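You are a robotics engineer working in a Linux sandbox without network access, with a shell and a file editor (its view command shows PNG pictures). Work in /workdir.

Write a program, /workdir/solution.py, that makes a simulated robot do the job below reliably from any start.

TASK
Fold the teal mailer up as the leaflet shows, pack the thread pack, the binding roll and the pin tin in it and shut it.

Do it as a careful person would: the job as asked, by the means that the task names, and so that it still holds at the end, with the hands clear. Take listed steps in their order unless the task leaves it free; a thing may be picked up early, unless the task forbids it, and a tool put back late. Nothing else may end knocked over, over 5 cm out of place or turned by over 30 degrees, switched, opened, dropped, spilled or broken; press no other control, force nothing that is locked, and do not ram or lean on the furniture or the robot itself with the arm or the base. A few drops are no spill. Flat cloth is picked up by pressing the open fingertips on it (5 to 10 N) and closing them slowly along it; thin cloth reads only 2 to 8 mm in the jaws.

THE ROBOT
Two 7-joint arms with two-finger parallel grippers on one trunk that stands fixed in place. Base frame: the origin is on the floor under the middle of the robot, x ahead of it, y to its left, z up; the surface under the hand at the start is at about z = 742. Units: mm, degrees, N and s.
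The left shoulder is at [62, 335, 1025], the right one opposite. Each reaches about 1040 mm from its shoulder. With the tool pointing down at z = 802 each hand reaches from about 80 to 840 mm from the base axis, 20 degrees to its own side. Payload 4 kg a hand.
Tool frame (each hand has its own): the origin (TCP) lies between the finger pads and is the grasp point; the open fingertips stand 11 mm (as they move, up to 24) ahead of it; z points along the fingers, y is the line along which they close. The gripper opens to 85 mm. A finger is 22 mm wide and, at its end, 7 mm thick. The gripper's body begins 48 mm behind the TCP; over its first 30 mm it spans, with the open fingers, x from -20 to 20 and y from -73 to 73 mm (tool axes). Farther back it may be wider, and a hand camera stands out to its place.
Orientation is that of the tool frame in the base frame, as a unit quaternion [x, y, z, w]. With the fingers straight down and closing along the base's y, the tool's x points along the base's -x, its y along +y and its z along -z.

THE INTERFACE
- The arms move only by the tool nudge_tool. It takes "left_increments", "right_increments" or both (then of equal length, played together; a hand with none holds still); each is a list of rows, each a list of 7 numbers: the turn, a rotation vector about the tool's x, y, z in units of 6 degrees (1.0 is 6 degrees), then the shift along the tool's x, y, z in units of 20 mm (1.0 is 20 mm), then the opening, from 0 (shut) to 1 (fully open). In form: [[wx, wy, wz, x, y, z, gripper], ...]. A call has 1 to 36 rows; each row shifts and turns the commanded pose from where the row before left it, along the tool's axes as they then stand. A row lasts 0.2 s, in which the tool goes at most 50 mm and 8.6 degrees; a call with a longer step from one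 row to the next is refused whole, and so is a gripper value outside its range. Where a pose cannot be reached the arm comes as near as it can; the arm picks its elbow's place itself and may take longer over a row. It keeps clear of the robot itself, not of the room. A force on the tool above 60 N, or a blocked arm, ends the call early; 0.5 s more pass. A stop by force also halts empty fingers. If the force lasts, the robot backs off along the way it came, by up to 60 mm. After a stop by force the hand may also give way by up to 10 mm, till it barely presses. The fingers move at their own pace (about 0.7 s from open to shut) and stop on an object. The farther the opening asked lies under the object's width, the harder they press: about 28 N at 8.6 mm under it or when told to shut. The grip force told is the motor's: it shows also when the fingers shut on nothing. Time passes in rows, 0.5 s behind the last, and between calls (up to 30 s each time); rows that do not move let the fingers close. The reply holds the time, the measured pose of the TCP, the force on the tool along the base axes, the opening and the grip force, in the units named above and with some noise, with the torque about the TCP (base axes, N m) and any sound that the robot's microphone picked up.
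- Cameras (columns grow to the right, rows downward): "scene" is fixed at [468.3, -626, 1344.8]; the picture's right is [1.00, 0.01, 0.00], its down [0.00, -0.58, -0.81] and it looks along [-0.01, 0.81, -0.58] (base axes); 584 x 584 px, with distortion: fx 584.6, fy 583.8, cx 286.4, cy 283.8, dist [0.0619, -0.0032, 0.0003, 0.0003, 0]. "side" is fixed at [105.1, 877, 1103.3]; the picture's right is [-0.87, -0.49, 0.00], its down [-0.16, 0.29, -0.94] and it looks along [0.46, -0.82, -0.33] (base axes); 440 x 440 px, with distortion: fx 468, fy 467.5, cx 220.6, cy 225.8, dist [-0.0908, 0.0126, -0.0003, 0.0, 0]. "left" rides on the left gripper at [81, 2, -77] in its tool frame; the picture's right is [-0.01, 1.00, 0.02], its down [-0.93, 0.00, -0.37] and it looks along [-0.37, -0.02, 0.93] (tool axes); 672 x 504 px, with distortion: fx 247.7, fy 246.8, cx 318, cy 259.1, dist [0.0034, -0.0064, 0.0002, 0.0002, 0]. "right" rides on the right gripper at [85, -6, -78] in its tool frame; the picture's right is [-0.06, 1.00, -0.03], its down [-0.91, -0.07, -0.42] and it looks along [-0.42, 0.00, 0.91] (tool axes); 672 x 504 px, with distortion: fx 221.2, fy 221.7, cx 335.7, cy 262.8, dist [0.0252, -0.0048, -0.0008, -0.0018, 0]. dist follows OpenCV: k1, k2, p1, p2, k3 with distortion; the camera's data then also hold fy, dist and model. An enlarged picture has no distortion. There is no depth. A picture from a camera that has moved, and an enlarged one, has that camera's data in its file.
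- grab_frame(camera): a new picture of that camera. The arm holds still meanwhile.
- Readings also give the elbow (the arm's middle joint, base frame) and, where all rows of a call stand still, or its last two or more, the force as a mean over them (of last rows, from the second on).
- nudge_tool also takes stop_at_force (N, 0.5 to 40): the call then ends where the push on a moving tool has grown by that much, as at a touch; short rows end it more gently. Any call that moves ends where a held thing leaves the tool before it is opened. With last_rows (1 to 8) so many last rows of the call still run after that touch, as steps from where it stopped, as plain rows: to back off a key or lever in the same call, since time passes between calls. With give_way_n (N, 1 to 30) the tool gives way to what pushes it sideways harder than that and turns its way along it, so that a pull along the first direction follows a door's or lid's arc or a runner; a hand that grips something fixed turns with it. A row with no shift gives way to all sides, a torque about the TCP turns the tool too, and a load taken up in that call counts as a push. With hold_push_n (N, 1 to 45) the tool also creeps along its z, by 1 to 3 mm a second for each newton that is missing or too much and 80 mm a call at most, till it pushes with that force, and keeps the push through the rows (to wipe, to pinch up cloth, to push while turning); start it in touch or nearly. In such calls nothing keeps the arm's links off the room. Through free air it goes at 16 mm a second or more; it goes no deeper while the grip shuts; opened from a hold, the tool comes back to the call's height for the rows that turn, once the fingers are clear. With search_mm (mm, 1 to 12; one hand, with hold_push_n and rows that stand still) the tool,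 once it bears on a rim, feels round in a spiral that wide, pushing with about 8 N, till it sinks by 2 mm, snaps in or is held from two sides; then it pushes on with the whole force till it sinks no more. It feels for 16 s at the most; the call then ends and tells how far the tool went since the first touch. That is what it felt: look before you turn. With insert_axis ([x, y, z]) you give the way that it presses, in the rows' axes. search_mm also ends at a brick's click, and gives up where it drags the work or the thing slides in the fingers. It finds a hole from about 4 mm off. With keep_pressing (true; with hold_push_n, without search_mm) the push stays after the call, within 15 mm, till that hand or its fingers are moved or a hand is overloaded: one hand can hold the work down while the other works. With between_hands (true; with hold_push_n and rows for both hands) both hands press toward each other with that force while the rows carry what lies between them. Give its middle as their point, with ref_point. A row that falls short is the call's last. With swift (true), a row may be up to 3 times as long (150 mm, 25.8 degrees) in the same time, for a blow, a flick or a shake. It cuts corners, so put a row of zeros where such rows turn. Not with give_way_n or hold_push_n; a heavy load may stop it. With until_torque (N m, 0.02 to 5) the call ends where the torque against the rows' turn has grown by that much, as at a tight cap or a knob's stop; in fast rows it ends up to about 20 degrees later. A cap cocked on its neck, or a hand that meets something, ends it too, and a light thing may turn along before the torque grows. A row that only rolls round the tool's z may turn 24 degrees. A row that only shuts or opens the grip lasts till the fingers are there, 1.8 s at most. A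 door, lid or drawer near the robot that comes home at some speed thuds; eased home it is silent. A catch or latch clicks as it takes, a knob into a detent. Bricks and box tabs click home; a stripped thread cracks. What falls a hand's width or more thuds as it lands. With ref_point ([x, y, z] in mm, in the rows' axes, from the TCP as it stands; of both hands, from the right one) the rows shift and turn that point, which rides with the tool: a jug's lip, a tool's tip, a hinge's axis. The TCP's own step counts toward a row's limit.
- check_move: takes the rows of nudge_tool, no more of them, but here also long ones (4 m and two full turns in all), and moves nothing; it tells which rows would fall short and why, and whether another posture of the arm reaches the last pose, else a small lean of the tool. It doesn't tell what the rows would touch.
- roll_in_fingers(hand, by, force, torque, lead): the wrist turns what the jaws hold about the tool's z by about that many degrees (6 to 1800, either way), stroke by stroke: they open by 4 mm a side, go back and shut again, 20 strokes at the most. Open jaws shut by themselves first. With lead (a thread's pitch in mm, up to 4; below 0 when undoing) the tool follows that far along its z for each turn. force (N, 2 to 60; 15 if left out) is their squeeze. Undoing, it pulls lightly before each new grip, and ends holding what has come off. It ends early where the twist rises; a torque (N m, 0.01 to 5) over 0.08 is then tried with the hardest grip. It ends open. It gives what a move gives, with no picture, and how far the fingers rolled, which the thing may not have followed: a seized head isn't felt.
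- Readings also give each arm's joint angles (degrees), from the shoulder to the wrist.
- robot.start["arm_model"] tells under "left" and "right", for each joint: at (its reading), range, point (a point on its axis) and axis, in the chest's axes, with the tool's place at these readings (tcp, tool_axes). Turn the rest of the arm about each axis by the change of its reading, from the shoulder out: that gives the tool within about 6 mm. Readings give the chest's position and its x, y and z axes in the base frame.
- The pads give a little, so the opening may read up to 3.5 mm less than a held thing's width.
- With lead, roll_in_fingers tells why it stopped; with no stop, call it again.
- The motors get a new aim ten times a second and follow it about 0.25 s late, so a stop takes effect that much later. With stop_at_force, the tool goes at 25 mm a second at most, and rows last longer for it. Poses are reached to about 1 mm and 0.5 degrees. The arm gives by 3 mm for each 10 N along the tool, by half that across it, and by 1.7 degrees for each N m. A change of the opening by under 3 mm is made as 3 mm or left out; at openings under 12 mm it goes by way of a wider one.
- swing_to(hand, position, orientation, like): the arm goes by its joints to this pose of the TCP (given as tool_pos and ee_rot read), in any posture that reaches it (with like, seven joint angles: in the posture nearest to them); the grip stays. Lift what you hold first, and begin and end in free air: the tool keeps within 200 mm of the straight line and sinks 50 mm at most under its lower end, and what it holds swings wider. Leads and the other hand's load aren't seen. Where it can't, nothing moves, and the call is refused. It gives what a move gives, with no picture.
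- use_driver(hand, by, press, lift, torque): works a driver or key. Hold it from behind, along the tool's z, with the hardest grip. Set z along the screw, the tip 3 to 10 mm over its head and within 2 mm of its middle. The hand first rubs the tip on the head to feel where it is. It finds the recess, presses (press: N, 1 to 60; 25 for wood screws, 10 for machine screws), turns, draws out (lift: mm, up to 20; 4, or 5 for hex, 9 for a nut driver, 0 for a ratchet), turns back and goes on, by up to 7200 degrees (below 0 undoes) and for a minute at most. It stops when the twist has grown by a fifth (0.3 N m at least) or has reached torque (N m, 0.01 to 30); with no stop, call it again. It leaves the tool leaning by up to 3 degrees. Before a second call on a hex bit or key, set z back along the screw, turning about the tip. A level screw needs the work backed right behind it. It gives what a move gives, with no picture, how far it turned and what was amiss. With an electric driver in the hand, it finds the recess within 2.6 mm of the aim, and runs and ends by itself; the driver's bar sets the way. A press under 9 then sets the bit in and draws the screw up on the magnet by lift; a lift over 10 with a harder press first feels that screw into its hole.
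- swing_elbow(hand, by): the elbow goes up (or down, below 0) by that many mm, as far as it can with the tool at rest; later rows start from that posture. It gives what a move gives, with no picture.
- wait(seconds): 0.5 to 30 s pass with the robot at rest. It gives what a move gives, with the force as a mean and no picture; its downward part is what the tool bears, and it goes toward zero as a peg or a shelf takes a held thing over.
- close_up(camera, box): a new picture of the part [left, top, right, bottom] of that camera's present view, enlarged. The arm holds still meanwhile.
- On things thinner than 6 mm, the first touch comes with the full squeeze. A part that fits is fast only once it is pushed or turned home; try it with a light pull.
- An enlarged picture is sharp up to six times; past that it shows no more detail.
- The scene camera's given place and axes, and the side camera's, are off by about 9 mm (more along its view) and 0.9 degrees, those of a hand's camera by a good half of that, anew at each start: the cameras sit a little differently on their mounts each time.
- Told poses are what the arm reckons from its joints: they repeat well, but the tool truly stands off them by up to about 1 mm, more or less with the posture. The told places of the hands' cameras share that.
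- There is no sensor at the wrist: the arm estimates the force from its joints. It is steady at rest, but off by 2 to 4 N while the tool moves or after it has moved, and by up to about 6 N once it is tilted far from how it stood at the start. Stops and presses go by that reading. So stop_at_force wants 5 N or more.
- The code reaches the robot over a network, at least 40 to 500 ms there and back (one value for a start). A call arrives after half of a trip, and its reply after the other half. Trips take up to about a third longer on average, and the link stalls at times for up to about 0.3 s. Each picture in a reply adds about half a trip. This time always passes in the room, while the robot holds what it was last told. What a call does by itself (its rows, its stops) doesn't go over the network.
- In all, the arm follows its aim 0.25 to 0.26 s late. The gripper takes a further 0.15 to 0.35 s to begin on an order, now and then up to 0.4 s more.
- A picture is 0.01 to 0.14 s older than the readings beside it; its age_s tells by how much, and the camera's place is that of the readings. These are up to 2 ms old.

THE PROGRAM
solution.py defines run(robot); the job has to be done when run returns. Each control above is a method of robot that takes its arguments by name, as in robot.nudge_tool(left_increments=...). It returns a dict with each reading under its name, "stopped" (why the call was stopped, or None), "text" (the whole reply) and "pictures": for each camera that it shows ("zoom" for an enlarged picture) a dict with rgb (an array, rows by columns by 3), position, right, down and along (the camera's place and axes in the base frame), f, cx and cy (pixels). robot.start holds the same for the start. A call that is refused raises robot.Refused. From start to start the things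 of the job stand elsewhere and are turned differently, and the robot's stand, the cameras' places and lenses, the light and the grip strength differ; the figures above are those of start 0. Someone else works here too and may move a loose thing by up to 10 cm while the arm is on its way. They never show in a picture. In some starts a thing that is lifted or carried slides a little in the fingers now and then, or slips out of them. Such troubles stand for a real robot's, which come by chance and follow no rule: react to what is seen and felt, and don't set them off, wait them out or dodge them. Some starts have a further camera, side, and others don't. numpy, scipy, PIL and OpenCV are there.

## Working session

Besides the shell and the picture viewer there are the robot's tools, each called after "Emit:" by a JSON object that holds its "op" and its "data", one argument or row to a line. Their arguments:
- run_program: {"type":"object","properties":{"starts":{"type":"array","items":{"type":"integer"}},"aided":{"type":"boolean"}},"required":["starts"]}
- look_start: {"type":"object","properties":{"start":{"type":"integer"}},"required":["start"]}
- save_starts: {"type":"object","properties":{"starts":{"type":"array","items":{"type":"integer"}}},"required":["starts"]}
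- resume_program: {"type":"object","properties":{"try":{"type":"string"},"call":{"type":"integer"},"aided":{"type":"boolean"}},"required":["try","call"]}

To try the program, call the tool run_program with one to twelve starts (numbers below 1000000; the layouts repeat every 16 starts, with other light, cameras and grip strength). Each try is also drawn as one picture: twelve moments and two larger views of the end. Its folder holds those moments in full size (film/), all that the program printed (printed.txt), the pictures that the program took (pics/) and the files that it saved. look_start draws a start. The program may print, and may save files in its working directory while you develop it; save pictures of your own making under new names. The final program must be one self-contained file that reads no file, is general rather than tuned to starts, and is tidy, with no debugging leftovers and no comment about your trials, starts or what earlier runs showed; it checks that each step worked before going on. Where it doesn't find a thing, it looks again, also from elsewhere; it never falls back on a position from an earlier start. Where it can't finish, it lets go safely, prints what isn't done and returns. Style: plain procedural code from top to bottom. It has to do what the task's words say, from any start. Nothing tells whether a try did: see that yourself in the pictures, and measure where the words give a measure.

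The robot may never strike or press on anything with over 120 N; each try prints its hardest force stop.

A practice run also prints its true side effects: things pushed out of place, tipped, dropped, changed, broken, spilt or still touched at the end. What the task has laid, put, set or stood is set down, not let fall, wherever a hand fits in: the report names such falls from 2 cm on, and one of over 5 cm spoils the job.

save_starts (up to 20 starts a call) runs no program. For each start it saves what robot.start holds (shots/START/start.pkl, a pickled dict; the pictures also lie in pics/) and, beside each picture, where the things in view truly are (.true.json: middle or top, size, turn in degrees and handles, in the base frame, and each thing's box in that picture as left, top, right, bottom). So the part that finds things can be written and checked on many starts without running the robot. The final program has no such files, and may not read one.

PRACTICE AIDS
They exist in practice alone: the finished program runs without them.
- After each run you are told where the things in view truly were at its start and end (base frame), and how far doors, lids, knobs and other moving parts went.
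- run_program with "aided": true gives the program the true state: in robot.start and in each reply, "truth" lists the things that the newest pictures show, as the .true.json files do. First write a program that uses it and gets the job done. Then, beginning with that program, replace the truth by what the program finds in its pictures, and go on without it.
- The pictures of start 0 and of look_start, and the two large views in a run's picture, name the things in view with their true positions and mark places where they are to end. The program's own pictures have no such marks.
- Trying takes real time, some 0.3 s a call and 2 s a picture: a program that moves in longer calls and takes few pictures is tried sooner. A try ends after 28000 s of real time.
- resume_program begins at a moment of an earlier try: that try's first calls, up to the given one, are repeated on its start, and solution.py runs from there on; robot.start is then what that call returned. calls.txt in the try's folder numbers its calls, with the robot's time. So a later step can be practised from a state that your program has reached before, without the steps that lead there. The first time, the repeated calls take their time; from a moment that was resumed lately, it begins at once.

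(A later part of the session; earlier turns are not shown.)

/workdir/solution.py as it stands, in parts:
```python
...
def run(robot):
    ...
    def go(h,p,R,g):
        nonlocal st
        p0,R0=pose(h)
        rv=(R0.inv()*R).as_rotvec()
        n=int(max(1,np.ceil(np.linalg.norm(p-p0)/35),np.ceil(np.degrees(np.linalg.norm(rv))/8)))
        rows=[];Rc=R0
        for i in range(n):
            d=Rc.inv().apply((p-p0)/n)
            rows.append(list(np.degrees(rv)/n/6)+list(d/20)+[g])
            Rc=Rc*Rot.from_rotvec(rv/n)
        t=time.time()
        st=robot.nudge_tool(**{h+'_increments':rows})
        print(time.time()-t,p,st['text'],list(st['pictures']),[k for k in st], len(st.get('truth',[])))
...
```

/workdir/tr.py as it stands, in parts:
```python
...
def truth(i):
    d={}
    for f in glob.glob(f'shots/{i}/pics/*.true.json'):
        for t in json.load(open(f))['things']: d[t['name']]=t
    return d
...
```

Emit:
{"op": "run_program", "data": {
  "starts": [4],
  "aided": true
}}

```text
start 4: the program ran to its end; ended at 9 s after 12 calls; force stops 0; side effects: none; picture: runs/003_start4/film.png
truly, at the start (base frame, mm): teal mailer middle [395.0, 230.0, 749.0], turned -90.0 degrees; thread pack middle [518.0, -163.0, 765.0], turned 132.0 degrees; teal mailer inside top [399.0, 230.0, 751.0], turned -90.0 degrees; binding roll middle [540.0, -265.0, 766.0], turned 70.0 degrees; pin tin middle [510.0, -61.0, 761.0], turned -174.0 degrees; teal mailer back wall middle [483.0, 231.0, 749.0], turned to -0.0 degrees (shut 90.0, open 0.0); teal mailer lid middle [570.0, 232.0, 749.0], turned to -0.0 degrees (shut 90.0, open 0.0); teal mailer left back ear middle [481.0, 352.0, 749.0], turned to 0.0 degrees (shut 90.0, open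 0.0); teal mailer right back ear middle [483.0, 110.0, 749.0], turned to 0.0 degrees (shut 90.0, open 0.0); teal mailer left lid wing middle [571.0, 340.0, 749.0], turned to 0.0 degrees (shut 90.0, open 0.0); teal mailer right lid wing middle [572.0, 123.0, 749.0], turned to 0.0 degrees (shut 90.0, open 0.0); teal mailer left outer wall middle [394.0, 358.0, 749.0], turned to -0.0 degrees (shut 90.0, open 0.0); order tray middle [530.0, -163.0, 754.0], turned -166.0 degrees; teal mailer right outer wall middle [395.0, 102.0, 749.0], turned to -0.0 degrees (shut 90.0, open 0.0); teal mailer tuck flap middle [653.0, 232.0, 749.0], turned to -0.0 degrees (shut 90.0, open 0.0); teal mailer left wall top middle [394.0, 391.0, 749.0], turned to 0.0 degrees (shut 90.0, open 0.0)
truly, at the end (base frame, mm): teal mailer middle [395.0, 230.0, 749.0], turned -90.0 degrees; thread pack middle [518.0, -163.0, 765.0], turned 132.0 degrees; teal mailer inside top [399.0, 230.0, 751.0], turned -90.0 degrees; binding roll middle [540.0, -265.0, 766.0], turned 70.0 degrees; pin tin middle [510.0, -61.0, 761.0], turned -174.0 degrees; teal mailer right back ear middle [483.0, 110.0, 749.0], turned to 0.0 degrees (shut 90.0, open 0.0); teal mailer right outer wall middle [395.0, 102.0, 749.0], turned to -0.0 degrees (shut 90.0, open 0.0); teal mailer right wall top middle [396.0, 70.0, 749.0], turned to 0.0 degrees (shut 90.0, open 0.0); teal mailer right inner wall middle [396.0, 37.0, 749.0], turned to 0.0 degrees (shut 90.0, open 0.0); order tray middle [530.0, -163.0, 754.0], turned -166.0 degrees; teal mailer right lid wing middle [572.0, 123.0, 749.0], turned to 0.0 degrees (shut 90.0, open 0.0); teal mailer back wall middle [483.0, 231.0, 749.0], turned to -0.0 degrees (shut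 90.0, open 0.0); teal mailer right front ear middle [308.0, 109.0, 749.0], turned to -0.0 degrees (shut 90.0, open 0.0); teal mailer lid middle [570.0, 232.0, 749.0], turned to -0.0 degrees (shut 90.0, open 0.0); teal mailer front wall middle [306.0, 230.0, 749.0], turned to -0.0 degrees (shut 90.0, open 0.0); teal mailer tuck flap middle [653.0, 232.0, 749.0], turned to -0.0 degrees (shut 90.0, open 0.0)
truly, parts that move: teal mailer back wall turns from 90 (shut) to 0 (open) degrees: -0 at the start, -0 to -0 on the way, -0 at the end; teal mailer lid turns from 90 (shut) to 0 (open) degrees: -0 at the start, -0 to -0 on the way, -0 at the end; teal mailer left back ear turns from 90 (shut) to 0 (open) degrees: 0 at the start, 0 to 0 on the way, 0 at the end; teal mailer right back ear turns from 90 (shut) to 0 (open) degrees: 0 at the start, 0 to 0 on the way, 0 at the end; teal mailer left lid wing turns from 90 (shut) to 0 (open) degrees: 0 at the start, 0 to 0 on the way, 0 at the end; teal mailer right lid wing turns from 90 (shut) to 0 (open) degrees: 0 at the start, 0 to 0 on the way, 0 at the end; teal mailer left outer wall turns from 90 (shut) to 0 (open) degrees: -0 at the start, -0 to -0 on the way, -0 at the end; teal mailer right outer wall turns from 90 (shut) to 0 (open) degrees: -0 at the start, -0 to -0 on the way, -0 at the end
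yaw': -90.0}, {'name': 'binding roll', 'centre': [540.0, -265.0, 766.0], 'size': [49.0, 49.0, 30.0], 'yaw': 70.0, 'tilt': 0, 'foot_top_z': [752.0, 781.0]}, {'name': 'pin tin', 'centre': [510.0, -61.0, 761.0], 'size': [65.0, 42.0, 19.0], 'yaw': -174.0, 'tilt': 0, 'foot_top_z': [752.0, 771.0]}, {'name': 'teal mailer right back ear', 'centre': [483.0, 110.0, 749.0], 'handles': [[479.0, 89.0, 749.0]], 'moves': 'turns', 'axis': [-1.0, -0.01, 0.0], 'pivot': [484.0, 136.0, 749.0], 'now': 0.0, 'shut_open': [90.0, 0.0]}, {'name': 'teal mailer right outer wall', 'centre': [395.0, 102.0, 749.0], 'moves': 'turns', 'axis': [-1.0, -0.01, 0.0], 'pivot': [395.0, 132.0, 749.0], 'now': -0.0, 'shut_open': [90.0, 0.0]}, {'name': 'teal mailer right wall top', 'centre': [396.0, 70.0, 749.0], 'moves': 'turns', 'axis': [-1.0, -0.01, 0.0], 'pivot': [396.0, 73.0, 749.0], 'now': 0.0, 'shut_open': [90.0, 0.0]}, {'name': 'teal mailer right inner wall', 'centre': [396.0, 37.0, 749.0], 'handles': [[396.0, 16.0, 749.0]], 'moves': 'turns', 'axis': [-1.0, -0.01, 0.0], 'pivot': [396.0, 66.0, 749.0], 'now': 0.0, 'shut_open': [90.0, 0.0]}, {'name': 'order tray', 'centre': [530.0, -163.0, 754.0], 'size': [137.0, 262.0, 12.0], 'yaw': -166.0, 'tilt': 0, 'foot_top_z': [748.0, 760.0]}, {'name': 'teal mailer right lid wing', 'centre': [572.0, 123.0, 749.0], 'handles': [[584.0, 103.0, 749.0]], 'moves': 'turns', 'axis': [-1.0, -0.01, 0.0], 'pivot': [569.0, 145.0, 749.0], 'now': 0.0, 'shut_open': [90.0, 0.0]}, {'name': 'teal mailer back wall', 'centre': [483.0, 231.0, 749.0], 'moves': 'turns', 'axis': [0.01, -1.0, 0.0], 'pivot': [454.0, 231.0, 749.0], 'now': -0.0, 'shut_open': [90.0, 0.0]}, {'name': 'teal mailer right front ear', 'centre': [308.0, 109.0, 749.0], 'handles': [[312.0, 88.0, 749.0]], 'moves': 'turns', 'axis':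 [-1.0, -0.01, 0.0], 'pivot': [306.0, 135.0, 749.0], 'now': -0.0, 'shut_open': [90.0, 0.0]}, {'name': 'teal mailer lid', 'centre': [570.0, 232.0, 749.0], 'moves': 'turns', 'axis': [0.01, -1.0, 0.0], 'pivot': [513.0, 231.0, 749.0], 'now': -0.0, 'shut_open': [90.0, 0.0]}, {'name': 'teal mailer front wall', 'centre': [306.0, 230.0, 749.0], 'moves': 'turns', 'axis': [-0.01, 1.0, 0.0], 'pivot': [336.0, 230.0, 749.0], 'now': -0.0, 'shut_open': [90.0, 0.0]}, {'name': 'teal mailer tuck flap', 'centre': [653.0, 232.0, 749.0], 'handles': [[671.0, 232.0, 749.0]], 'moves': 'turns', 'axis': [0.01, -1.0, 0.0], 'pivot': [627.0, 232.0, 749.0], 'now': -0.0, 'shut_open': [90.0, 0.0]}], 'pictures': {}}
```

```bash
cd /workdir; cut -c1-500 runs/003_start4/printed.txt | head -70; tail -1 runs/003_start4/printed.txt | cut -c1-700; ls runs/003_start4/pics/*.png; python3 -c "
import importlib
for m in ['matplotlib','mujoco','numba','torch','skimage','sklearn','shapely']:
    try: importlib.import_module(m);print(m,'ok')
    except Exception as e: print(m,'no')
"; which gcc g++
```

```text
{'name': 'teal mailer', 'centre': [395.0, 230.0, 749.0], 'size': [196.0, 118.0, 3.0], 'yaw': -90.0, 'tilt': 0, 'foot_top_z': [748.0, 751.0]}
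1.406510591506958 [505. 230. 949.] clock: 2.0
left_tool_pos: [504.6, 229.9, 949.9]
left_ee_rot: [-0.001, 0.981, 0.001, -0.192]
left_contact_force: [-2.0, 0.7, 1.3]
left_ft_torque: [-0.11, -0.24, 0.15]
left_width: 85.1
left_finger_force: 0.1
left_joint angles: [-9.8, 47.4, -42.4, 68.1, 19.9, 94.6, 150.4]
left_elbow: [361.0, 389.1, 1313.0]
right_tool_pos: [435.6, -147.0, 1053.6]
right_ee_rot: [-0.001, 1.0, 0.0, 0.0]
right_contact_force: [-0.3, -0.8, -0.6]
right_ft_torque: [0.16, -0.07, -0.06]
right_width: 85.1
right_finger_force: 0.1
right_joint angles: [-4.3, 20.2, -42.8, 86.1, 13.9, 79.1, 140.8]
right_elbow: [201.1, -348.1, 1421.0]
left joints allow a turn about the tool's z of: [50.0, -360.0]
chest position: [-0.0, -0.1, 1024.9]
chest axes: [[1.0, 0.0, 0.0], [0.0, 1.0, 0.0], [0.0, 0.0, 1.0]] [] ['stopped', 'text', 'clock', 'left_tool_pos', 'left_ee_rot', 'left_contact_force', 'left_ft_torque', 'left_width', 'left_finger_force', 'left_joint angles', 'left_elbow', 'right_tool_pos', 'right_ee_rot', 'right_contact_force', 'right_ft_torque', 'right_width', 'right_finger_force', 'right_joint angles', 'right_elbow', "left joints allow a turn about the tool's z of", 'chest position', 'chest axes', 'truth', 'pictures'] 16
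taken [{'name': 'teal mailer', 'centre': [395.0, 230.0, 749.0], 'size': [196.0, 118.0, 3.0], 'yaw': -90.0, 'tilt': 0, 'foot_top_z': [748.0, 751.0]}, {'name': 'thread pack', 'centre': [518.0, -163.0, 765.0], 'size': [80.0, 39.0, 27.0], 'yaw': 132.0, 'tilt': 0, 'foot_top_z': [752.0, 778.0]}, {'name': 'teal mailer inside', 'top': [399.0, 230.0, 751.0], 'size': [152.0, 91.0], 'yaw': -90.0}, {'name': 'binding roll', 'centre': [540.0, -265.0, 766.0], 'size': [49.0, 49.0, 30.0], 'yaw': 70.0, 'tilt': 0,
1.8688158988952637 [450 100 900] clock: 4.9
left_tool_pos: [450.8, 100.7, 899.3]
left_ee_rot: [0.0, 1.0, 0.0, 0.001]
left_contact_force: [-1.0, -0.7, 1.6]
left_ft_torque: [0.05, -0.11, -0.1]
left_width: 0.0
left_finger_force: 16.6
left_joint angles: [3.2, 35.2, -42.0, 97.0, 27.0, 58.3, 125.4]
left_elbow: [298.9, 324.1, 1371.1]
right_tool_pos: [435.6, -147.0, 1053.6]
right_ee_rot: [-0.001, 1.0, 0.0, 0.0]
right_contact_force: [-1.2, -0.7, 0.8]
right_ft_torque: [0.15, -0.13, -0.07]
right_width: 85.1
right_finger_force: 0.1
right_joint angles: [-4.3, 20.2, -42.8, 86.1, 13.9, 79.1, 140.8]
right_elbow: [200.1, -347.9, 1420.8]
left joints allow a turn about the tool's z of: [80.0, -360.0]
chest position: [-0.0, -0.1, 1024.9]
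chest axes: [[1.0, 0.0, 0.0], [0.0, 1.0, 0.0], [0.0, 0.0, 1.0]] [] ['stopped', 'text', 'clock', 'left_tool_pos', 'left_ee_rot', 'left_contact_force', 'left_ft_torque', 'left_width', 'left_finger_force', 'left_joint angles', 'left_elbow', 'right_tool_pos', 'right_ee_rot', 'right_contact_force', 'right_ft_torque', 'right_width', 'right_finger_force', 'right_joint angles', 'right_elbow', "left joints allow a turn about the tool's z of", 'chest position', 'chest axes', 'truth', 'pictures'] 16
2.72286057472229 [ 450 -100  900] clock: 8.1
left_tool_pos: [450.9, 100.9, 899.4]
left_ee_rot: [0.0, 1.0, 0.0, 0.001]
left_contact_force: [-0.7, -0.1, 1.6]
left_ft_torque: [-0.06, 0.06, 0.03]
left_width: 0.0
left_finger_force: 17.2
left_joint angles: [3.2, 35.2, -42.0, 97.0, 27.0, 58.3, 125.4]
left_elbow: [298.9, 324.1, 1371.1]
right_tool_pos: [450.5, -100.8, 900.1]
right_ee_rot: [-0.707, 0.707, 0.0, 0.001]
right_contact_force: [-0.2, 1.4, 1.6]
right_ft_torque: [-0.14, -0.06, 0.03]
right_width: 85.1
right_finger_force: 0.0
right_joint angles: [-5.6, 83.8, -115.2, 96.7, 80.3, 114.0, 175.4]
right_elbow: [474.1, -385.0, 1076.1]
right joints allow a turn about the tool's z of: [360.0, 0.0]
chest position: [-0.0, 0.0, 1024.9]
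chest axes: [[1.0, 0.0, 0.0], [0.0, 1.0, -0.0001], [0.0, 0.0001, 1.0]] [] ['stopped', 'text', 'clock', 'left_tool_pos', 'left_ee_rot', 'left_contact_force', 'left_ft_torque', 'left_width', 'left_finger_force', 'left_joint angles', 'left_elbow', 'right_tool_pos', 'right_ee_rot', 'right_contact_force', 'right_ft_torque', 'right_width', 'right_finger_force', 'right_joint angles', 'right_elbow', "right joints allow a turn about the tool's z of", 'chest position', 'chest axes', 'truth', 'pictures'] 1
clock: 9.4
left_tool_pos: [450.9, 100.8, 899.3]
left_ee_rot: [-0.001, 1.0, 0.0, 0.001]
left_contact_force: [-0.8, -0.2, 1.7]
left_mean force: [-0.69, -0.17, 1.71]
left_ft_torque: [-0.04, 0.06, 0.03]
left_width: 0.0
left_finger_force: 16.9
{'stopped': None, 'text': 'left hand would fall short: row 7, 8, 9 (row 7: the arm would meet the other arm; short by 20.0 mm and 0.0 degrees; no clear posture reaches the last pose from here; it does with the tool turned by [-15.0, 0.0, 0.0] degrees about the base axes)', 'left hand would fall short': 'row 7, 8, 9 (row 7: the arm would meet the other arm; short by 20.0 mm and 0.0 degrees; no clear posture reaches the last pose from here; it does with the tool turned by [-15.0, 0.0, 0.0] degrees about the base axes)', 'truth': [{'name': 'teal mailer', 'centre': [395.0, 230.0, 749.0], 'size': [196.0, 118.0, 3.0], 'yaw': -90.0, 'tilt': 0, 'foot_top_z': [748.0, 751.0]}, {'name': 'thread pack', 
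runs/003_start4/pics/000_left.png
runs/003_start4/pics/000_right.png
runs/003_start4/pics/000_scene.png
runs/003_start4/pics/000_side.png
runs/003_start4/pics/002_left.png
runs/003_start4/pics/003_zoom.png
runs/003_start4/pics/004_zoom.png
runs/003_start4/pics/005_zoom.png
runs/003_start4/pics/006_zoom.png
runs/003_start4/pics/010_scene.png
runs/003_start4/pics/011_side.png
matplotlib no
mujoco ok
numba no
torch no
skimage no
sklearn no
shapely nowhich: no gcc in (/usr/local/sbin:/usr/local/bin:/usr/sbin:/usr/bin:/sbin:/bin)
which: no g++ in (/usr/local/sbin:/usr/local/bin:/usr/sbin:/usr/bin:/sbin:/bin)
```

View /workdir/runs/003_start4/film.png

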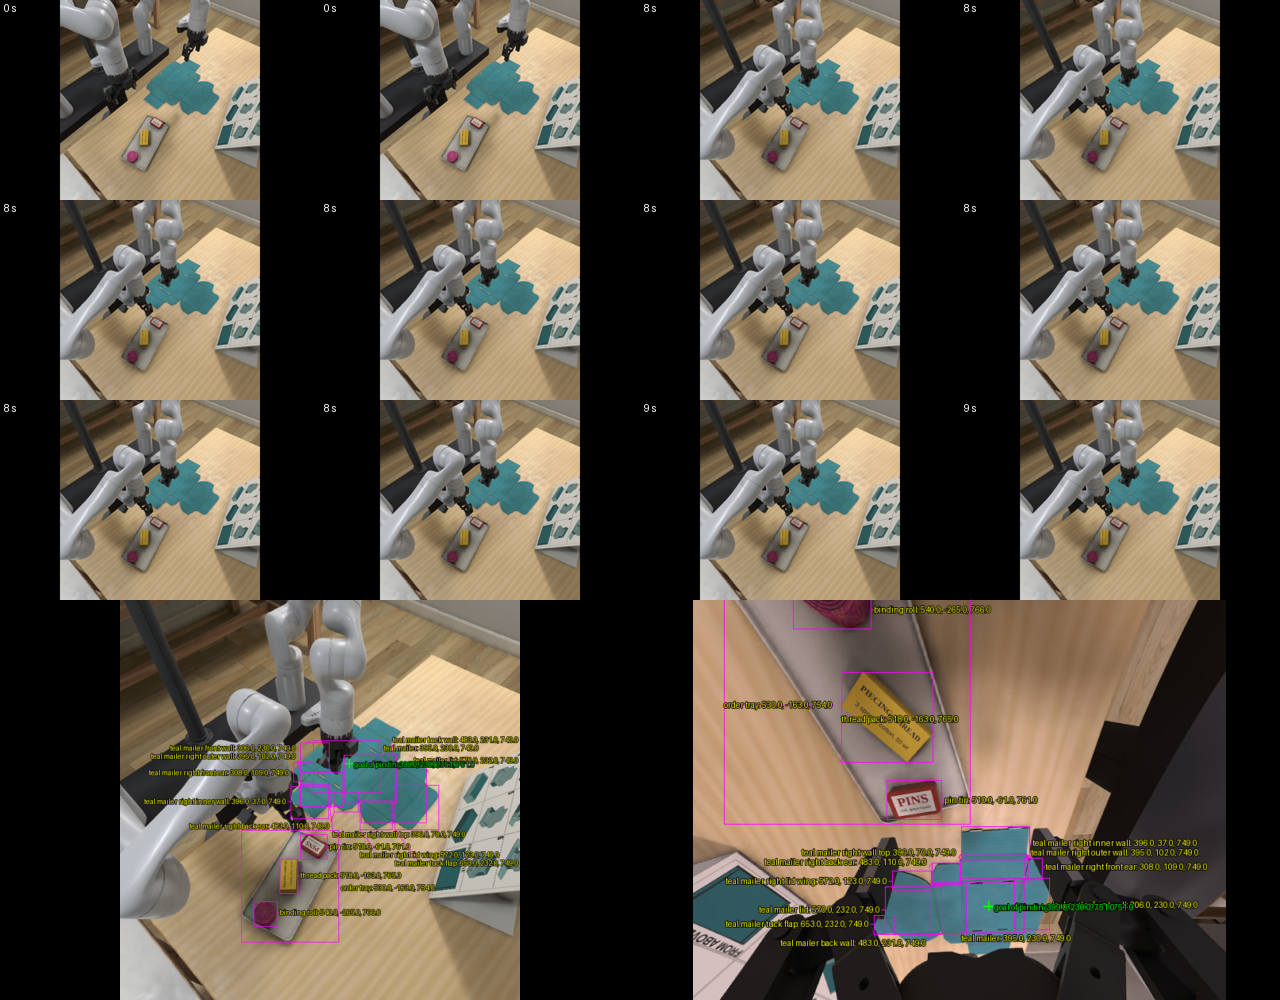

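```bash
cd /workdir; python3 -c "import mujoco; print(mujoco.__version__)"; cat > cam.py <<'E'
import json,cv2,numpy as np
def load(path):
    p=json.load(open(path[:-4]+'.json'))
    for k in ('position','right','down','along'): p[k]=np.array(p[k],float)
    p['rgb']=cv2.imread(path)[:,:,::-1].copy()
    return p
def project(p,X):
    d=np.asarray(X,float)-p['position']
    z=d@p['along'];x=d@p['right']/z;y=d@p['down']/z
    if 'dist' in p:
        k1,k2,p1,p2,k3=p['dist'];r=x*x+y*y;s=1+k1*r+k2*r*r+k3*r**3
        x,y=x*s+2*p1*x*y+p2*(r+2*x*x),y*s+p1*(r+2*y*y)+2*p2*x*y
    return np.stack([p['cx']+p['f']*x,p['cy']+p.get('fy',p['f'])*y],-1)
E
python3 -c "
from cam import *
S=4
u,v=np.meshgrid(np.arange(300,-130,-1/S),np.arange(235,-235,-1/S),indexing='ij')
a=np.radians(0.45)
X=np.stack([395+u*np.cos(a)-v*np.sin(a),230.3+u*np.sin(a)+v*np.cos(a),751+0*u],-1)
out=None
for f in ['002_left','003_zoom','004_zoom','005_zoom','006_zoom']:
    p=load(f'runs/003_start4/pics/{f}.png');m=project(p,X).astype(np.float32)
    im=cv2.remap(p['rgb'],m[...,0],m[...,1],cv2.INTER_CUBIC);ok=(m[...,0]>1)&(m[...,1]>1)&(m[...,0]<p['rgb'].shape[1]-2)&(m[...,1]<p['rgb'].shape[0]-2)
    print(p['rgb'].shape)
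    if out is None: out=im
    else: out[ok]=im[ok]
out=np.clip(out[:,:,::-1]*1.3,0,255).astype(np.uint8)
for U in range(-120,300,20):
    y=int((300-U)*S);cv2.putText(out,str(U),(0,y),0,0.6,(0,0,0),2)
    for V in range(-220,230,20):
        x=int((235-V)*S);cv2.circle(out,(x,y),2,(0,0,255),-1)
        if U==-120:cv2.putText(out,str(V),(x-20,y+30),0,0.6,(0,0,0),2)
cv2.imwrite('pics/plan.jpg',out)
"
```

```text
3.10.0
(504, 672, 3)
(506, 672, 3)
(506, 672, 3)
(506, 672, 3)
(506, 672, 3)
```

View /workdir/pics/plan.jpg

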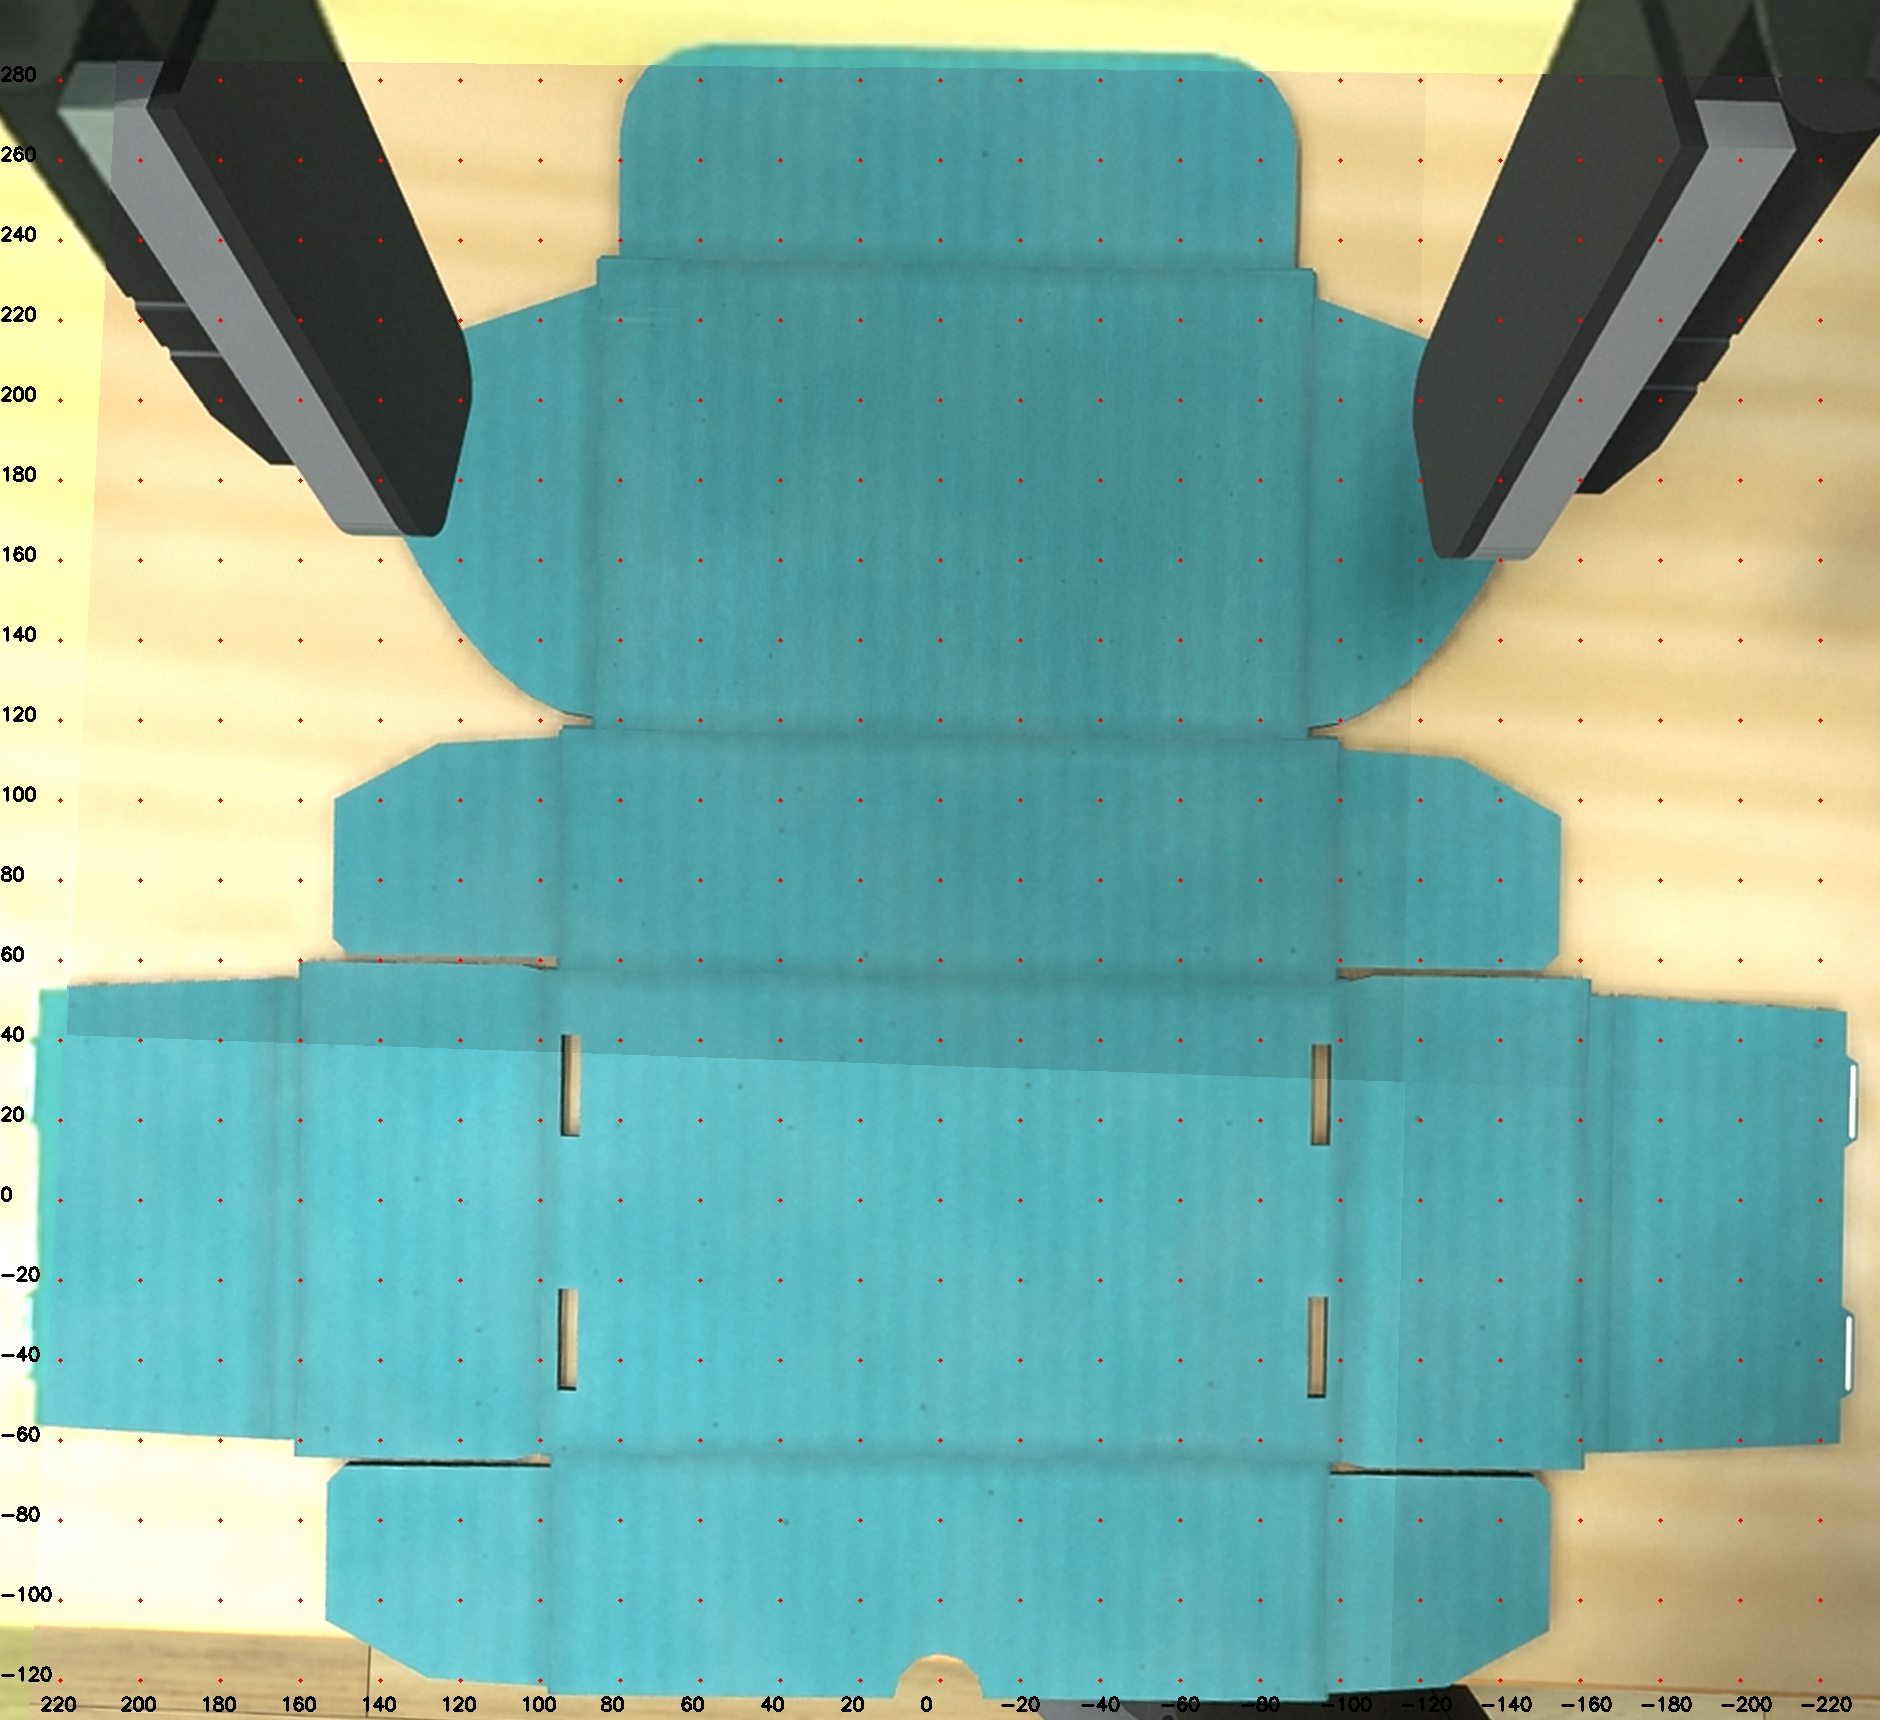

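```bash
cd /workdir
cat > lib.py <<'E'
import numpy as np, time, cv2
from scipy.spatial.transform import Rotation as Rot
np.set_printoptions(precision=1,suppress=True,linewidth=200)
A=lambda *a: np.array(a,float)
unit=lambda v: np.asarray(v,float)/np.linalg.norm(v)
class S: pass
def init(robot):
    S.r=robot;S.st={};S.T={};S.age={};upd(robot.start)
    if 'left_tool_pos' not in S.st: upd(robot.wait(seconds=0.5))
    S.cmd={h:meas(h) for h in ('left','right')}
    S.g={h:min(1,max(0,round(S.st[h+'_width']/85,2))) for h in ('left','right')}
def upd(r):
    S.st.update({k:v for k,v in r.items() if k not in('truth','pictures')})
    for k in S.age:S.age[k]+=('clock' in r and not getattr(S,'still',0))
    for t in r.get('truth',[]): S.T[t['name']]=t;S.age[t['name']]=0
    return r
def meas(h): return np.array(S.st[h+'_tool_pos'],float),Rot.from_quat(S.st[h+'_ee_rot'])
def frame():
    t=S.T['teal mailer'];S.c=A(*t['centre'][:2],t['foot_top_z'][0])
    ang=[]
    for n,q in S.T.items():
        if 'axis' in q and S.age[n]==0 and abs(q['axis'][2])<0.02 and 'wall' in n: ang.append((np.degrees(np.arctan2(q['axis'][1],q['axis'][0]))-t['yaw']+45)%90-45)
    S.yaw=t['yaw']+90+(np.mean(ang) if ang else 0)
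    S.M=Rot.from_euler('z',S.yaw,degrees=True)
    if hasattr(S,'z0'): S.c[2]=S.z0
def ori(z,x):
    z=unit(z);x=unit(A(*x)-z*(z@x));return Rot.from_matrix(np.c_[x,np.cross(z,x),z])
def lean(du,dv,spin=0):
    "hand leans toward +u by du, +v by dv degrees; spin about own axis (0: camera toward -u)"
    b=unit([np.tan(np.radians(du)),np.tan(np.radians(dv)),1]);ax=np.cross([0,0,1],b);n=np.linalg.norm(ax)
    T=Rot.from_rotvec(ax/n*np.arcsin(n)) if n>1e-9 else Rot.identity()
    return T*Rot.from_euler('z',spin,degrees=True)*Rot.from_quat([0,1,0,0])
def ahead(g): return np.interp(g*85,[0,20,40,60,75,85],[24,23.7,22,18.5,14.5,11])
def tip(p,R,g=0,off=(0,0,0)):
    "mailer frame pose of finger tip (+tool offset) -> base TCP waypoint"
    Rb=S.M*R;return (S.c+S.M.apply(p)-Rb.apply(A(0,0,ahead(g))+off),Rb,g)
def loc(h):
    p,R=meas(h);return S.M.inv().apply(p+R.apply([0,0,ahead(S.st[h+'_width']/85)])-S.c)
def play(step=35,rstep=8,rel='cmd',**kw):
    paths={h:kw.pop(h) for h in('left','right') if h in kw}
    rows={h:[] for h in paths};ends={h:[] for h in paths}
    cur={h:(S.cmd[h] if rel=='cmd' else meas(h))+(S.g[h],) for h in paths}
    for i in range(len(next(iter(paths.values())))):
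        n=1
        for h in paths:
            p,R,g=paths[h][i];p0,R0,_=cur[h]
            n=max(n,np.linalg.norm(p-p0)/step,np.degrees((R0.inv()*R).magnitude())/rstep)
        n=int(np.ceil(n))
        for h in paths:
            p,R,g=paths[h][i];p0,R0,g0=cur[h];rv=(R0.inv()*R).as_rotvec();Rc=R0
            for k in range(n):
                rows[h].append([float(x) for x in list(np.degrees(rv)/n/6)+list(Rc.inv().apply((p-p0)/n)/20)+[g0+(g-g0)*(k+1)/n]])
                Rc=Rc*Rot.from_rotvec(rv/n);ends[h].append((p0+(p-p0)*(k+1)/n,Rc))
            cur[h]=(p,R,g)
    N=len(rows[h])
    for a in range(0,N,36):
        r=upd(S.r.nudge_tool(**{h+'_increments':rows[h][a:a+36] for h in rows},**kw))
        for h in rows:
            S.cmd[h]=ends[h][min(N,a+36)-1];S.g[h]=rows[h][min(N,a+36)-1][6]
        extra=[l for l in r['text'].split('\n') if not l.startswith(('clock','left_','right_','chest','left joints','right joints'))]
        if extra: print('   !',extra)
        if r['stopped']:
            for h in rows:S.cmd[h]=meas(h)
            break
        for h in rows:
            e=meas(h)[0]-S.cmd[h][0];ea=np.degrees((meas(h)[1].inv()*S.cmd[h][1]).magnitude())
            if np.linalg.norm(e)>4 or ea>2: print('   off',h,e,round(ea,1),S.st[h+'_joint angles'])
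    return r
SH={'front wall':'F','back wall':'B','left front ear':'lfe','right front ear':'rfe','left back ear':'lbe','right back ear':'rbe','left outer wall':'lo','left wall top':'lt','left inner wall':'li','right outer wall':'ro','right wall top':'rt','right inner wall':'ri','lid':'lid','left lid wing':'lw','right lid wing':'rw','tuck flap':'tk'}
def rep(tag='',full=False):
    if full:
        S.still=1;upd(S.r.wait(seconds=0.5));S.still=0
    s=' '.join(f"{k}={S.T['teal mailer '+n]['now']:.0f}{'?' if S.age['teal mailer '+n] else ''}" for n,k in SH.items() if 'teal mailer '+n in S.T and abs(S.T['teal mailer '+n]['now'])>0.5)
    t=S.T.get('teal mailer',{})
    print(tag,f"t{S.st['clock']:.0f}",' '.join(f"{h[0]}{loc(h)} f{S.M.inv().apply(S.st[h+'_contact_force'])} w{S.st[h+'_width']:.0f}" for h in('left','right')),'|',s,'|',*t.get('centre',()),t.get('yaw'),t.get('tilt'))
def pic(c): return upd(S.r.grab_frame(camera=c))['pictures'][c]
def project(p,X):
    d=np.asarray(X,float)-p['position']
    z=d@p['along'];x=d@p['right']/z;y=d@p['down']/z
    if 'dist' in p:
        k1,k2,p1,p2,k3=p['dist'];r=x*x+y*y;s=1+k1*r+k2*r*r+k3*r**3
        x,y=x*s+2*p1*x*y+p2*(r+2*x*x),y*s+p1*(r+2*y*y)+2*p2*x*y
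    return np.stack([p['cx']+p['f']*x,p['cy']+p.get('fy',p['f'])*y],-1)
def zoom(c='scene',r=200):
    if not hasattr(S,'cams'):S.cams=dict(S.r.start.get('pictures',{}))
    if c not in S.cams:S.cams[c]=pic(c)
    p=S.cams[c];X=S.c+[0,0,70];x,y=project(p,X);k=r*p['f']/np.linalg.norm(X-p['position']);H,W=p['rgb'].shape[:2]
    upd(S.r.close_up(camera=c,box=[int(max(0,x-k)),int(max(0,y-k)),int(min(W,x+k)),int(min(H,y+k))]))
cs=lambda a:np.cos(np.radians(a));sn=lambda a:np.sin(np.radians(a))
E
cat > mk <<'E'
#!/bin/bash
cat lib.py "$@" > solution.py; python3 -m py_compile solution.py
E
chmod +x mk
cat > last <<'E'
#!/usr/bin/env python3
# prints last run's output, makes pics/a.jpg of its pictures. usage: last [pattern] [cols] [size]
import sys,glob,os,cv2,numpy as np
d=os.environ.get('D') or sorted(glob.glob('/workdir/runs/*'),key=lambda s:int(os.path.basename(s).split('_')[0]))[-1];print(d)
if not os.environ.get('Q'):print(open(d+'/printed.txt').read()[-9000:])
pat=sys.argv[1] if len(sys.argv)>1 else '';cols=int(sys.argv[2]) if len(sys.argv)>2 else 3;sz=int(sys.argv[3]) if len(sys.argv)>3 else 450
f=[x for x in sorted(glob.glob(d+f'/pics/*{pat}*.png')) if not os.path.basename(x).startswith('000')]
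if os.environ.get('SL'): f=eval('f['+os.environ['SL']+']')
ims=[]
for x in f:
    im=cv2.imread(x);k=sz/max(im.shape[:2]);im=cv2.resize(im,None,fx=k,fy=k,interpolation=cv2.INTER_AREA);im=(255*(im/255)**0.75).astype(np.uint8);cv2.putText(im,os.path.basename(x)[:-4],(3,14),0,0.5,(0,0,255),1);ims.append(im)
if ims:
    H=max(i.shape[0] for i in ims);cols=min(cols,len(ims));out=np.zeros((-(-len(ims)//cols)*H,cols*sz,3),np.uint8)
    for i,im in enumerate(ims):out[i//cols*H:i//cols*H+im.shape[0],i%cols*sz:i%cols*sz+im.shape[1]]=im
    cv2.imwrite('/workdir/pics/a.jpg',out)
E
chmod +x last
cat > e1.py <<'E'
def run(robot):
    init(robot);frame();print(S.c,S.yaw)
    RL=lean(15,30,0);RR=lean(0,-20,90-180)
    RR=lean(0,0,0)
    play(left=[tip(A(35,60,150),RL),tip(A(35,60,12),RL)],right=[tip(A(-130,-50,150),RR),tip(A(-130,-50,10),RR)]);rep('above')
    play(left=[tip(A(35,60,-8),RL)],step=2,stop_at_force=10);rep('Ltouch');rep('',1)
    play(right=[tip(A(-130,-50,-8),RR)],step=1,stop_at_force=5);rep('Rtouch');rep('',1)
    z=loc('right')[2]
    for i in range(2):
        play(right=[S.cmd['right']+(0,)]);rep('zero')
    for i in range(3):
        play(right=[(S.cmd['right'][0]+[0,0,0.7],S.cmd['right'][1],0)]);rep('up')
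    for i in range(3):
        play(left=[(S.cmd['left'][0]-[0,0,1],S.cmd['left'][1],0)]);rep('Ldown')
    play(right=[tip(A(-126,-50,z+2.1),RR)],step=1);rep('push')
    zoom();zoom('side')
    for a in range(10,130,10):
        play(right=[tip(A(-59-11-57*cs(b),-50,z+2.1+min(57*sn(b),35)),RR) for b in(a-5,a)],step=3);rep(a)
    zoom();zoom('side')
    play(right=[tip(A(-140,-50,40),RR)],step=10);rep('back',1)
    upd(robot.wait(seconds=10));rep()
    zoom();zoom('side')
E
sed -i 's/-130,-50/-136,-50/g' e1.py; ./mk e1.py; ls shots/9/pics
```

```text
000_left.json
000_left.png
000_left.true.json
000_right.json
000_right.png
000_right.true.json
000_scene.json
000_scene.png
000_scene.true.json
000_side.json
000_side.png
000_side.true.json
```

Emit:
{"op": "run_program", "data": {
  "starts": [9],
  "aided": true
}}

```text
start 9: the program ran to its end; ended at 65 s after 35 calls; force stops 0; side effects: kit is still touched; picture: runs/004_start9/film.png
truly, at the start (base frame, mm): teal mailer middle [437.0, 127.0, 735.0], turned -90.0 degrees; thread pack middle [554.0, -288.0, 750.0], turned -147.0 degrees; teal mailer inside top [441.0, 127.0, 737.0], turned -90.0 degrees; binding roll middle [571.0, -364.0, 752.0], turned -133.0 degrees; pin tin middle [522.0, -218.0, 748.0], turned -62.0 degrees; teal mailer back wall middle [526.0, 128.0, 735.0], turned to -0.0 degrees (shut 90.0, open 0.0); teal mailer right back ear middle [524.0, 7.0, 735.0], turned to 0.0 degrees (shut 90.0, open 0.0); order tray middle [567.0, -289.0, 740.0], turned -164.0 degrees; teal mailer lid middle [612.0, 128.0, 735.0], turned to -0.0 degrees (shut 90.0, open 0.0); teal mailer right lid wing middle [614.0, 19.0, 735.0], turned to 0.0 degrees (shut 90.0, open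 0.0); teal mailer right outer wall middle [437.0, -1.0, 735.0], turned to -0.0 degrees (shut 90.0, open 0.0); teal mailer right wall top middle [437.0, -34.0, 735.0], turned to 0.0 degrees (shut 90.0, open 0.0); teal mailer tuck flap middle [696.0, 128.0, 735.0], turned to -0.0 degrees (shut 90.0, open 0.0); teal mailer left back ear middle [524.0, 249.0, 735.0], turned to 0.0 degrees (shut 90.0, open 0.0); teal mailer right inner wall middle [437.0, -66.0, 735.0], turned to 0.0 degrees (shut 90.0, open 0.0); teal mailer left lid wing middle [613.0, 237.0, 735.0], turned to 0.0 degrees (shut 90.0, open 0.0)
truly, at the end (base frame, mm): teal mailer middle [439.0, 127.0, 735.0], turned -89.0 degrees; thread pack middle [554.0, -288.0, 750.0], turned -147.0 degrees; teal mailer inside top [443.0, 127.0, 737.0], turned -89.0 degrees; binding roll middle [571.0, -364.0, 752.0], turned -133.0 degrees; pin tin middle [522.0, -218.0, 748.0], turned -62.0 degrees; teal mailer left back ear middle [524.0, 249.0, 735.0], turned to 0.0 degrees (shut 90.0, open 0.0); teal mailer left outer wall middle [436.0, 255.0, 735.0], turned to 0.0 degrees (shut 90.0, open 0.0); teal mailer back wall middle [528.0, 128.0, 735.0], turned to 0.0 degrees (shut 90.0, open 0.0); teal mailer front wall middle [351.0, 125.0, 735.0], turned to -0.0 degrees (shut 90.0, open 0.0); teal mailer left wall top middle [436.0, 287.0, 735.0], turned to -0.0 degrees (shut 90.0, open 0.0); teal mailer right front ear middle [354.0, 4.0, 735.0], turned to 0.0 degrees (shut 90.0, open 0.0); teal mailer left inner wall middle [435.0, 320.0, 735.0], turned to 0.0 degrees (shut 90.0, open 0.0); teal mailer left front ear middle [349.0, 246.0, 735.0], turned to 0.0 degrees (shut 90.0, open 0.0); teal mailer left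 lid wing middle [613.0, 239.0, 735.0], turned to 0.0 degrees (shut 90.0, open 0.0); teal mailer lid middle [614.0, 130.0, 735.0], turned to 0.0 degrees (shut 90.0, open 0.0); teal mailer right outer wall middle [442.0, -1.0, 735.0], turned to -0.0 degrees (shut 90.0, open 0.0)
truly, parts that move: teal mailer back wall turns from 90 (shut) to 0 (open) degrees: -0 at the start, -0 to -0 on the way, 0 at the end; teal mailer right back ear turns from 90 (shut) to 0 (open) degrees: 0 at the start, 0 to 0 on the way, 0 at the end; teal mailer lid turns from 90 (shut) to 0 (open) degrees: -0 at the start, -0 to -0 on the way, 0 at the end; teal mailer right lid wing turns from 90 (shut) to 0 (open) degrees: 0 at the start, 0 to 0 on the way, 0 at the end; teal mailer right outer wall turns from 90 (shut) to 0 (open) degrees: -0 at the start, -0 to -0 on the way, -0 at the end; teal mailer right wall top turns from 90 (shut) to 0 (open) degrees: 0 at the start, 0 to 0 on the way, -0 at the end; teal mailer tuck flap turns from 90 (shut) to 0 (open) degrees: -0 at the start, -0 to -0 on the way, -0 at the end; teal mailer left back ear turns from 90 (shut) to 0 (open) degrees: 0 at the start, 0 to 0 on the way, 0 at the end
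137.4  -49.9    0.8] f[-1.8  1.7  2.4] w0 |  | 437.0 127.0 735.0 -90.0 0
up t18 l[35.3 60.1  7. ] f[-0.4 -1.7  4.5] w0 r[-137.4  -49.9    0.7] f[-1.8  1.7  2.3] w0 |  | 437.0 127.0 735.0 -90.0 0
up t19 l[35.3 60.1  7. ] f[-0.4 -1.7  4.5] w0 r[-137.7  -49.7    1.6] f[-1.7  1.6  1.6] w0 |  | 437.0 127.0 735.0 -90.0 0
Ldown t20 l[35.3 60.1  6.6] f[-0.7 -1.7  6. ] w0 r[-137.7  -49.8    1.5] f[-1.6  1.7  1.8] w0 |  | 437.0 127.0 735.0 -90.0 0
Ldown t21 l[35.3 60.1  6.2] f[-1.  -1.6  7.5] w0 r[-137.7  -49.8    1.5] f[-1.7  1.7  1.7] w0 |  | 437.0 127.0 735.0 -90.0 0
Ldown t22 l[35.4 59.9  6.1] f[-1.  -1.4  8.1] w0 r[-137.8  -49.8    1.5] f[-1.7  1.6  1.7] w0 |  | 437.0 127.0 735.0 -90.0 0
push t25 l[36.1 60.1  6.1] f[ 0.3 -1.6  7.8] w0 r[-125.7  -50.4    1.5] f[-1.9  2.5  1.3] w0 |  | 439.0 127.0 735.0 -89.0 0
10 t28 l[36.2 60.1  6. ] f[ 0.2 -1.6  7.9] w0 r[-125.5  -50.    11.3] f[0.1 1.5 1. ] w0 |  | 439.0 127.0 735.0 -89.0 0
20 t30 l[36.2 60.1  6. ] f[ 0.2 -1.6  7.9] w0 r[-123.   -50.1   21. ] f[-1.4  1.3 -1.2] w0 |  | 439.0 127.0 735.0 -89.0 0
30 t32 l[36.2 60.1  6. ] f[ 0.2 -1.6  7.9] w0 r[-119.   -50.    30.4] f[-0.3 -0.1  1.1] w0 |  | 439.0 127.0 735.0 -89.0 0
40 t33 l[36.2 60.1  6. ] f[ 0.1 -1.5  7.9] w0 r[-113.   -49.7   36.7] f[-0.9  0.2  0.4] w0 |  | 439.0 127.0 735.0 -89.0 0
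50 t35 l[36.2 60.1  6. ] f[ 0.2 -1.5  7.9] w0 r[-107.2  -50.3   36.4] f[-1.  -1.  -0.4] w0 |  | 439.0 127.0 735.0 -89.0 0
60 t37 l[36.2 60.1  6. ] f[ 0.2 -1.5  7.9] w0 r[-98.2 -50.   36.9] f[-1.7  1.1 -0.1] w0 |  | 439.0 127.0 735.0 -89.0 0
70 t38 l[36.2 60.1  6. ] f[ 0.2 -1.5  8. ] w0 r[-89.1 -50.2  37.1] f[-1.2  1.7  1.1] w0 |  | 439.0 127.0 735.0 -89.0 0
80 t40 l[36.2 60.1  6. ] f[ 0.2 -1.6  7.9] w0 r[-79.7 -50.1  37. ] f[-0.7  1.1  2.4] w0 |  | 439.0 127.0 735.0 -89.0 0
90 t42 l[36.2 60.1  6. ] f[ 0.2 -1.5  7.9] w0 r[-69.9 -49.4  36.7] f[-0.5 -0.1  1.4] w0 |  | 439.0 127.0 735.0 -89.0 0
100 t44 l[36.2 60.1  6. ] f[ 0.4 -1.6  7.8] w0 r[-59.1 -50.5  37. ] f[0.  1.7 1.7] w0 |  | 439.0 127.0 735.0 -89.0 0
110 t45 l[36.2 60.1  6. ] f[ 0.3 -1.5  7.8] w0 r[-50.1 -49.7  36.2] f[-1.2  1.9 -0.4] w0 |  | 439.0 127.0 735.0 -89.0 0
120 t47 l[36.2 60.1  6. ] f[ 0.2 -1.5  7.8] w0 r[-40.9 -50.1  37. ] f[-0.6  2.   1.6] w0 |  | 439.0 127.0 735.0 -89.0 0
back t53 l[36.2 60.1  6. ] f[ 0.2 -1.5  7.8] w0 r[-139.4  -50.3   39.9] f[-0.9  0.8  0.7] w0 |  | 439.0 127.0 735.0 -89.0 0
 t64 l[36.1 60.1  6. ] f[ 0.1 -1.5  7.9] w0 r[-139.3  -50.3   39.9] f[-0.9  0.9  0.8] w0 |  | 439.0 127.0 735.0 -89.0 0
```

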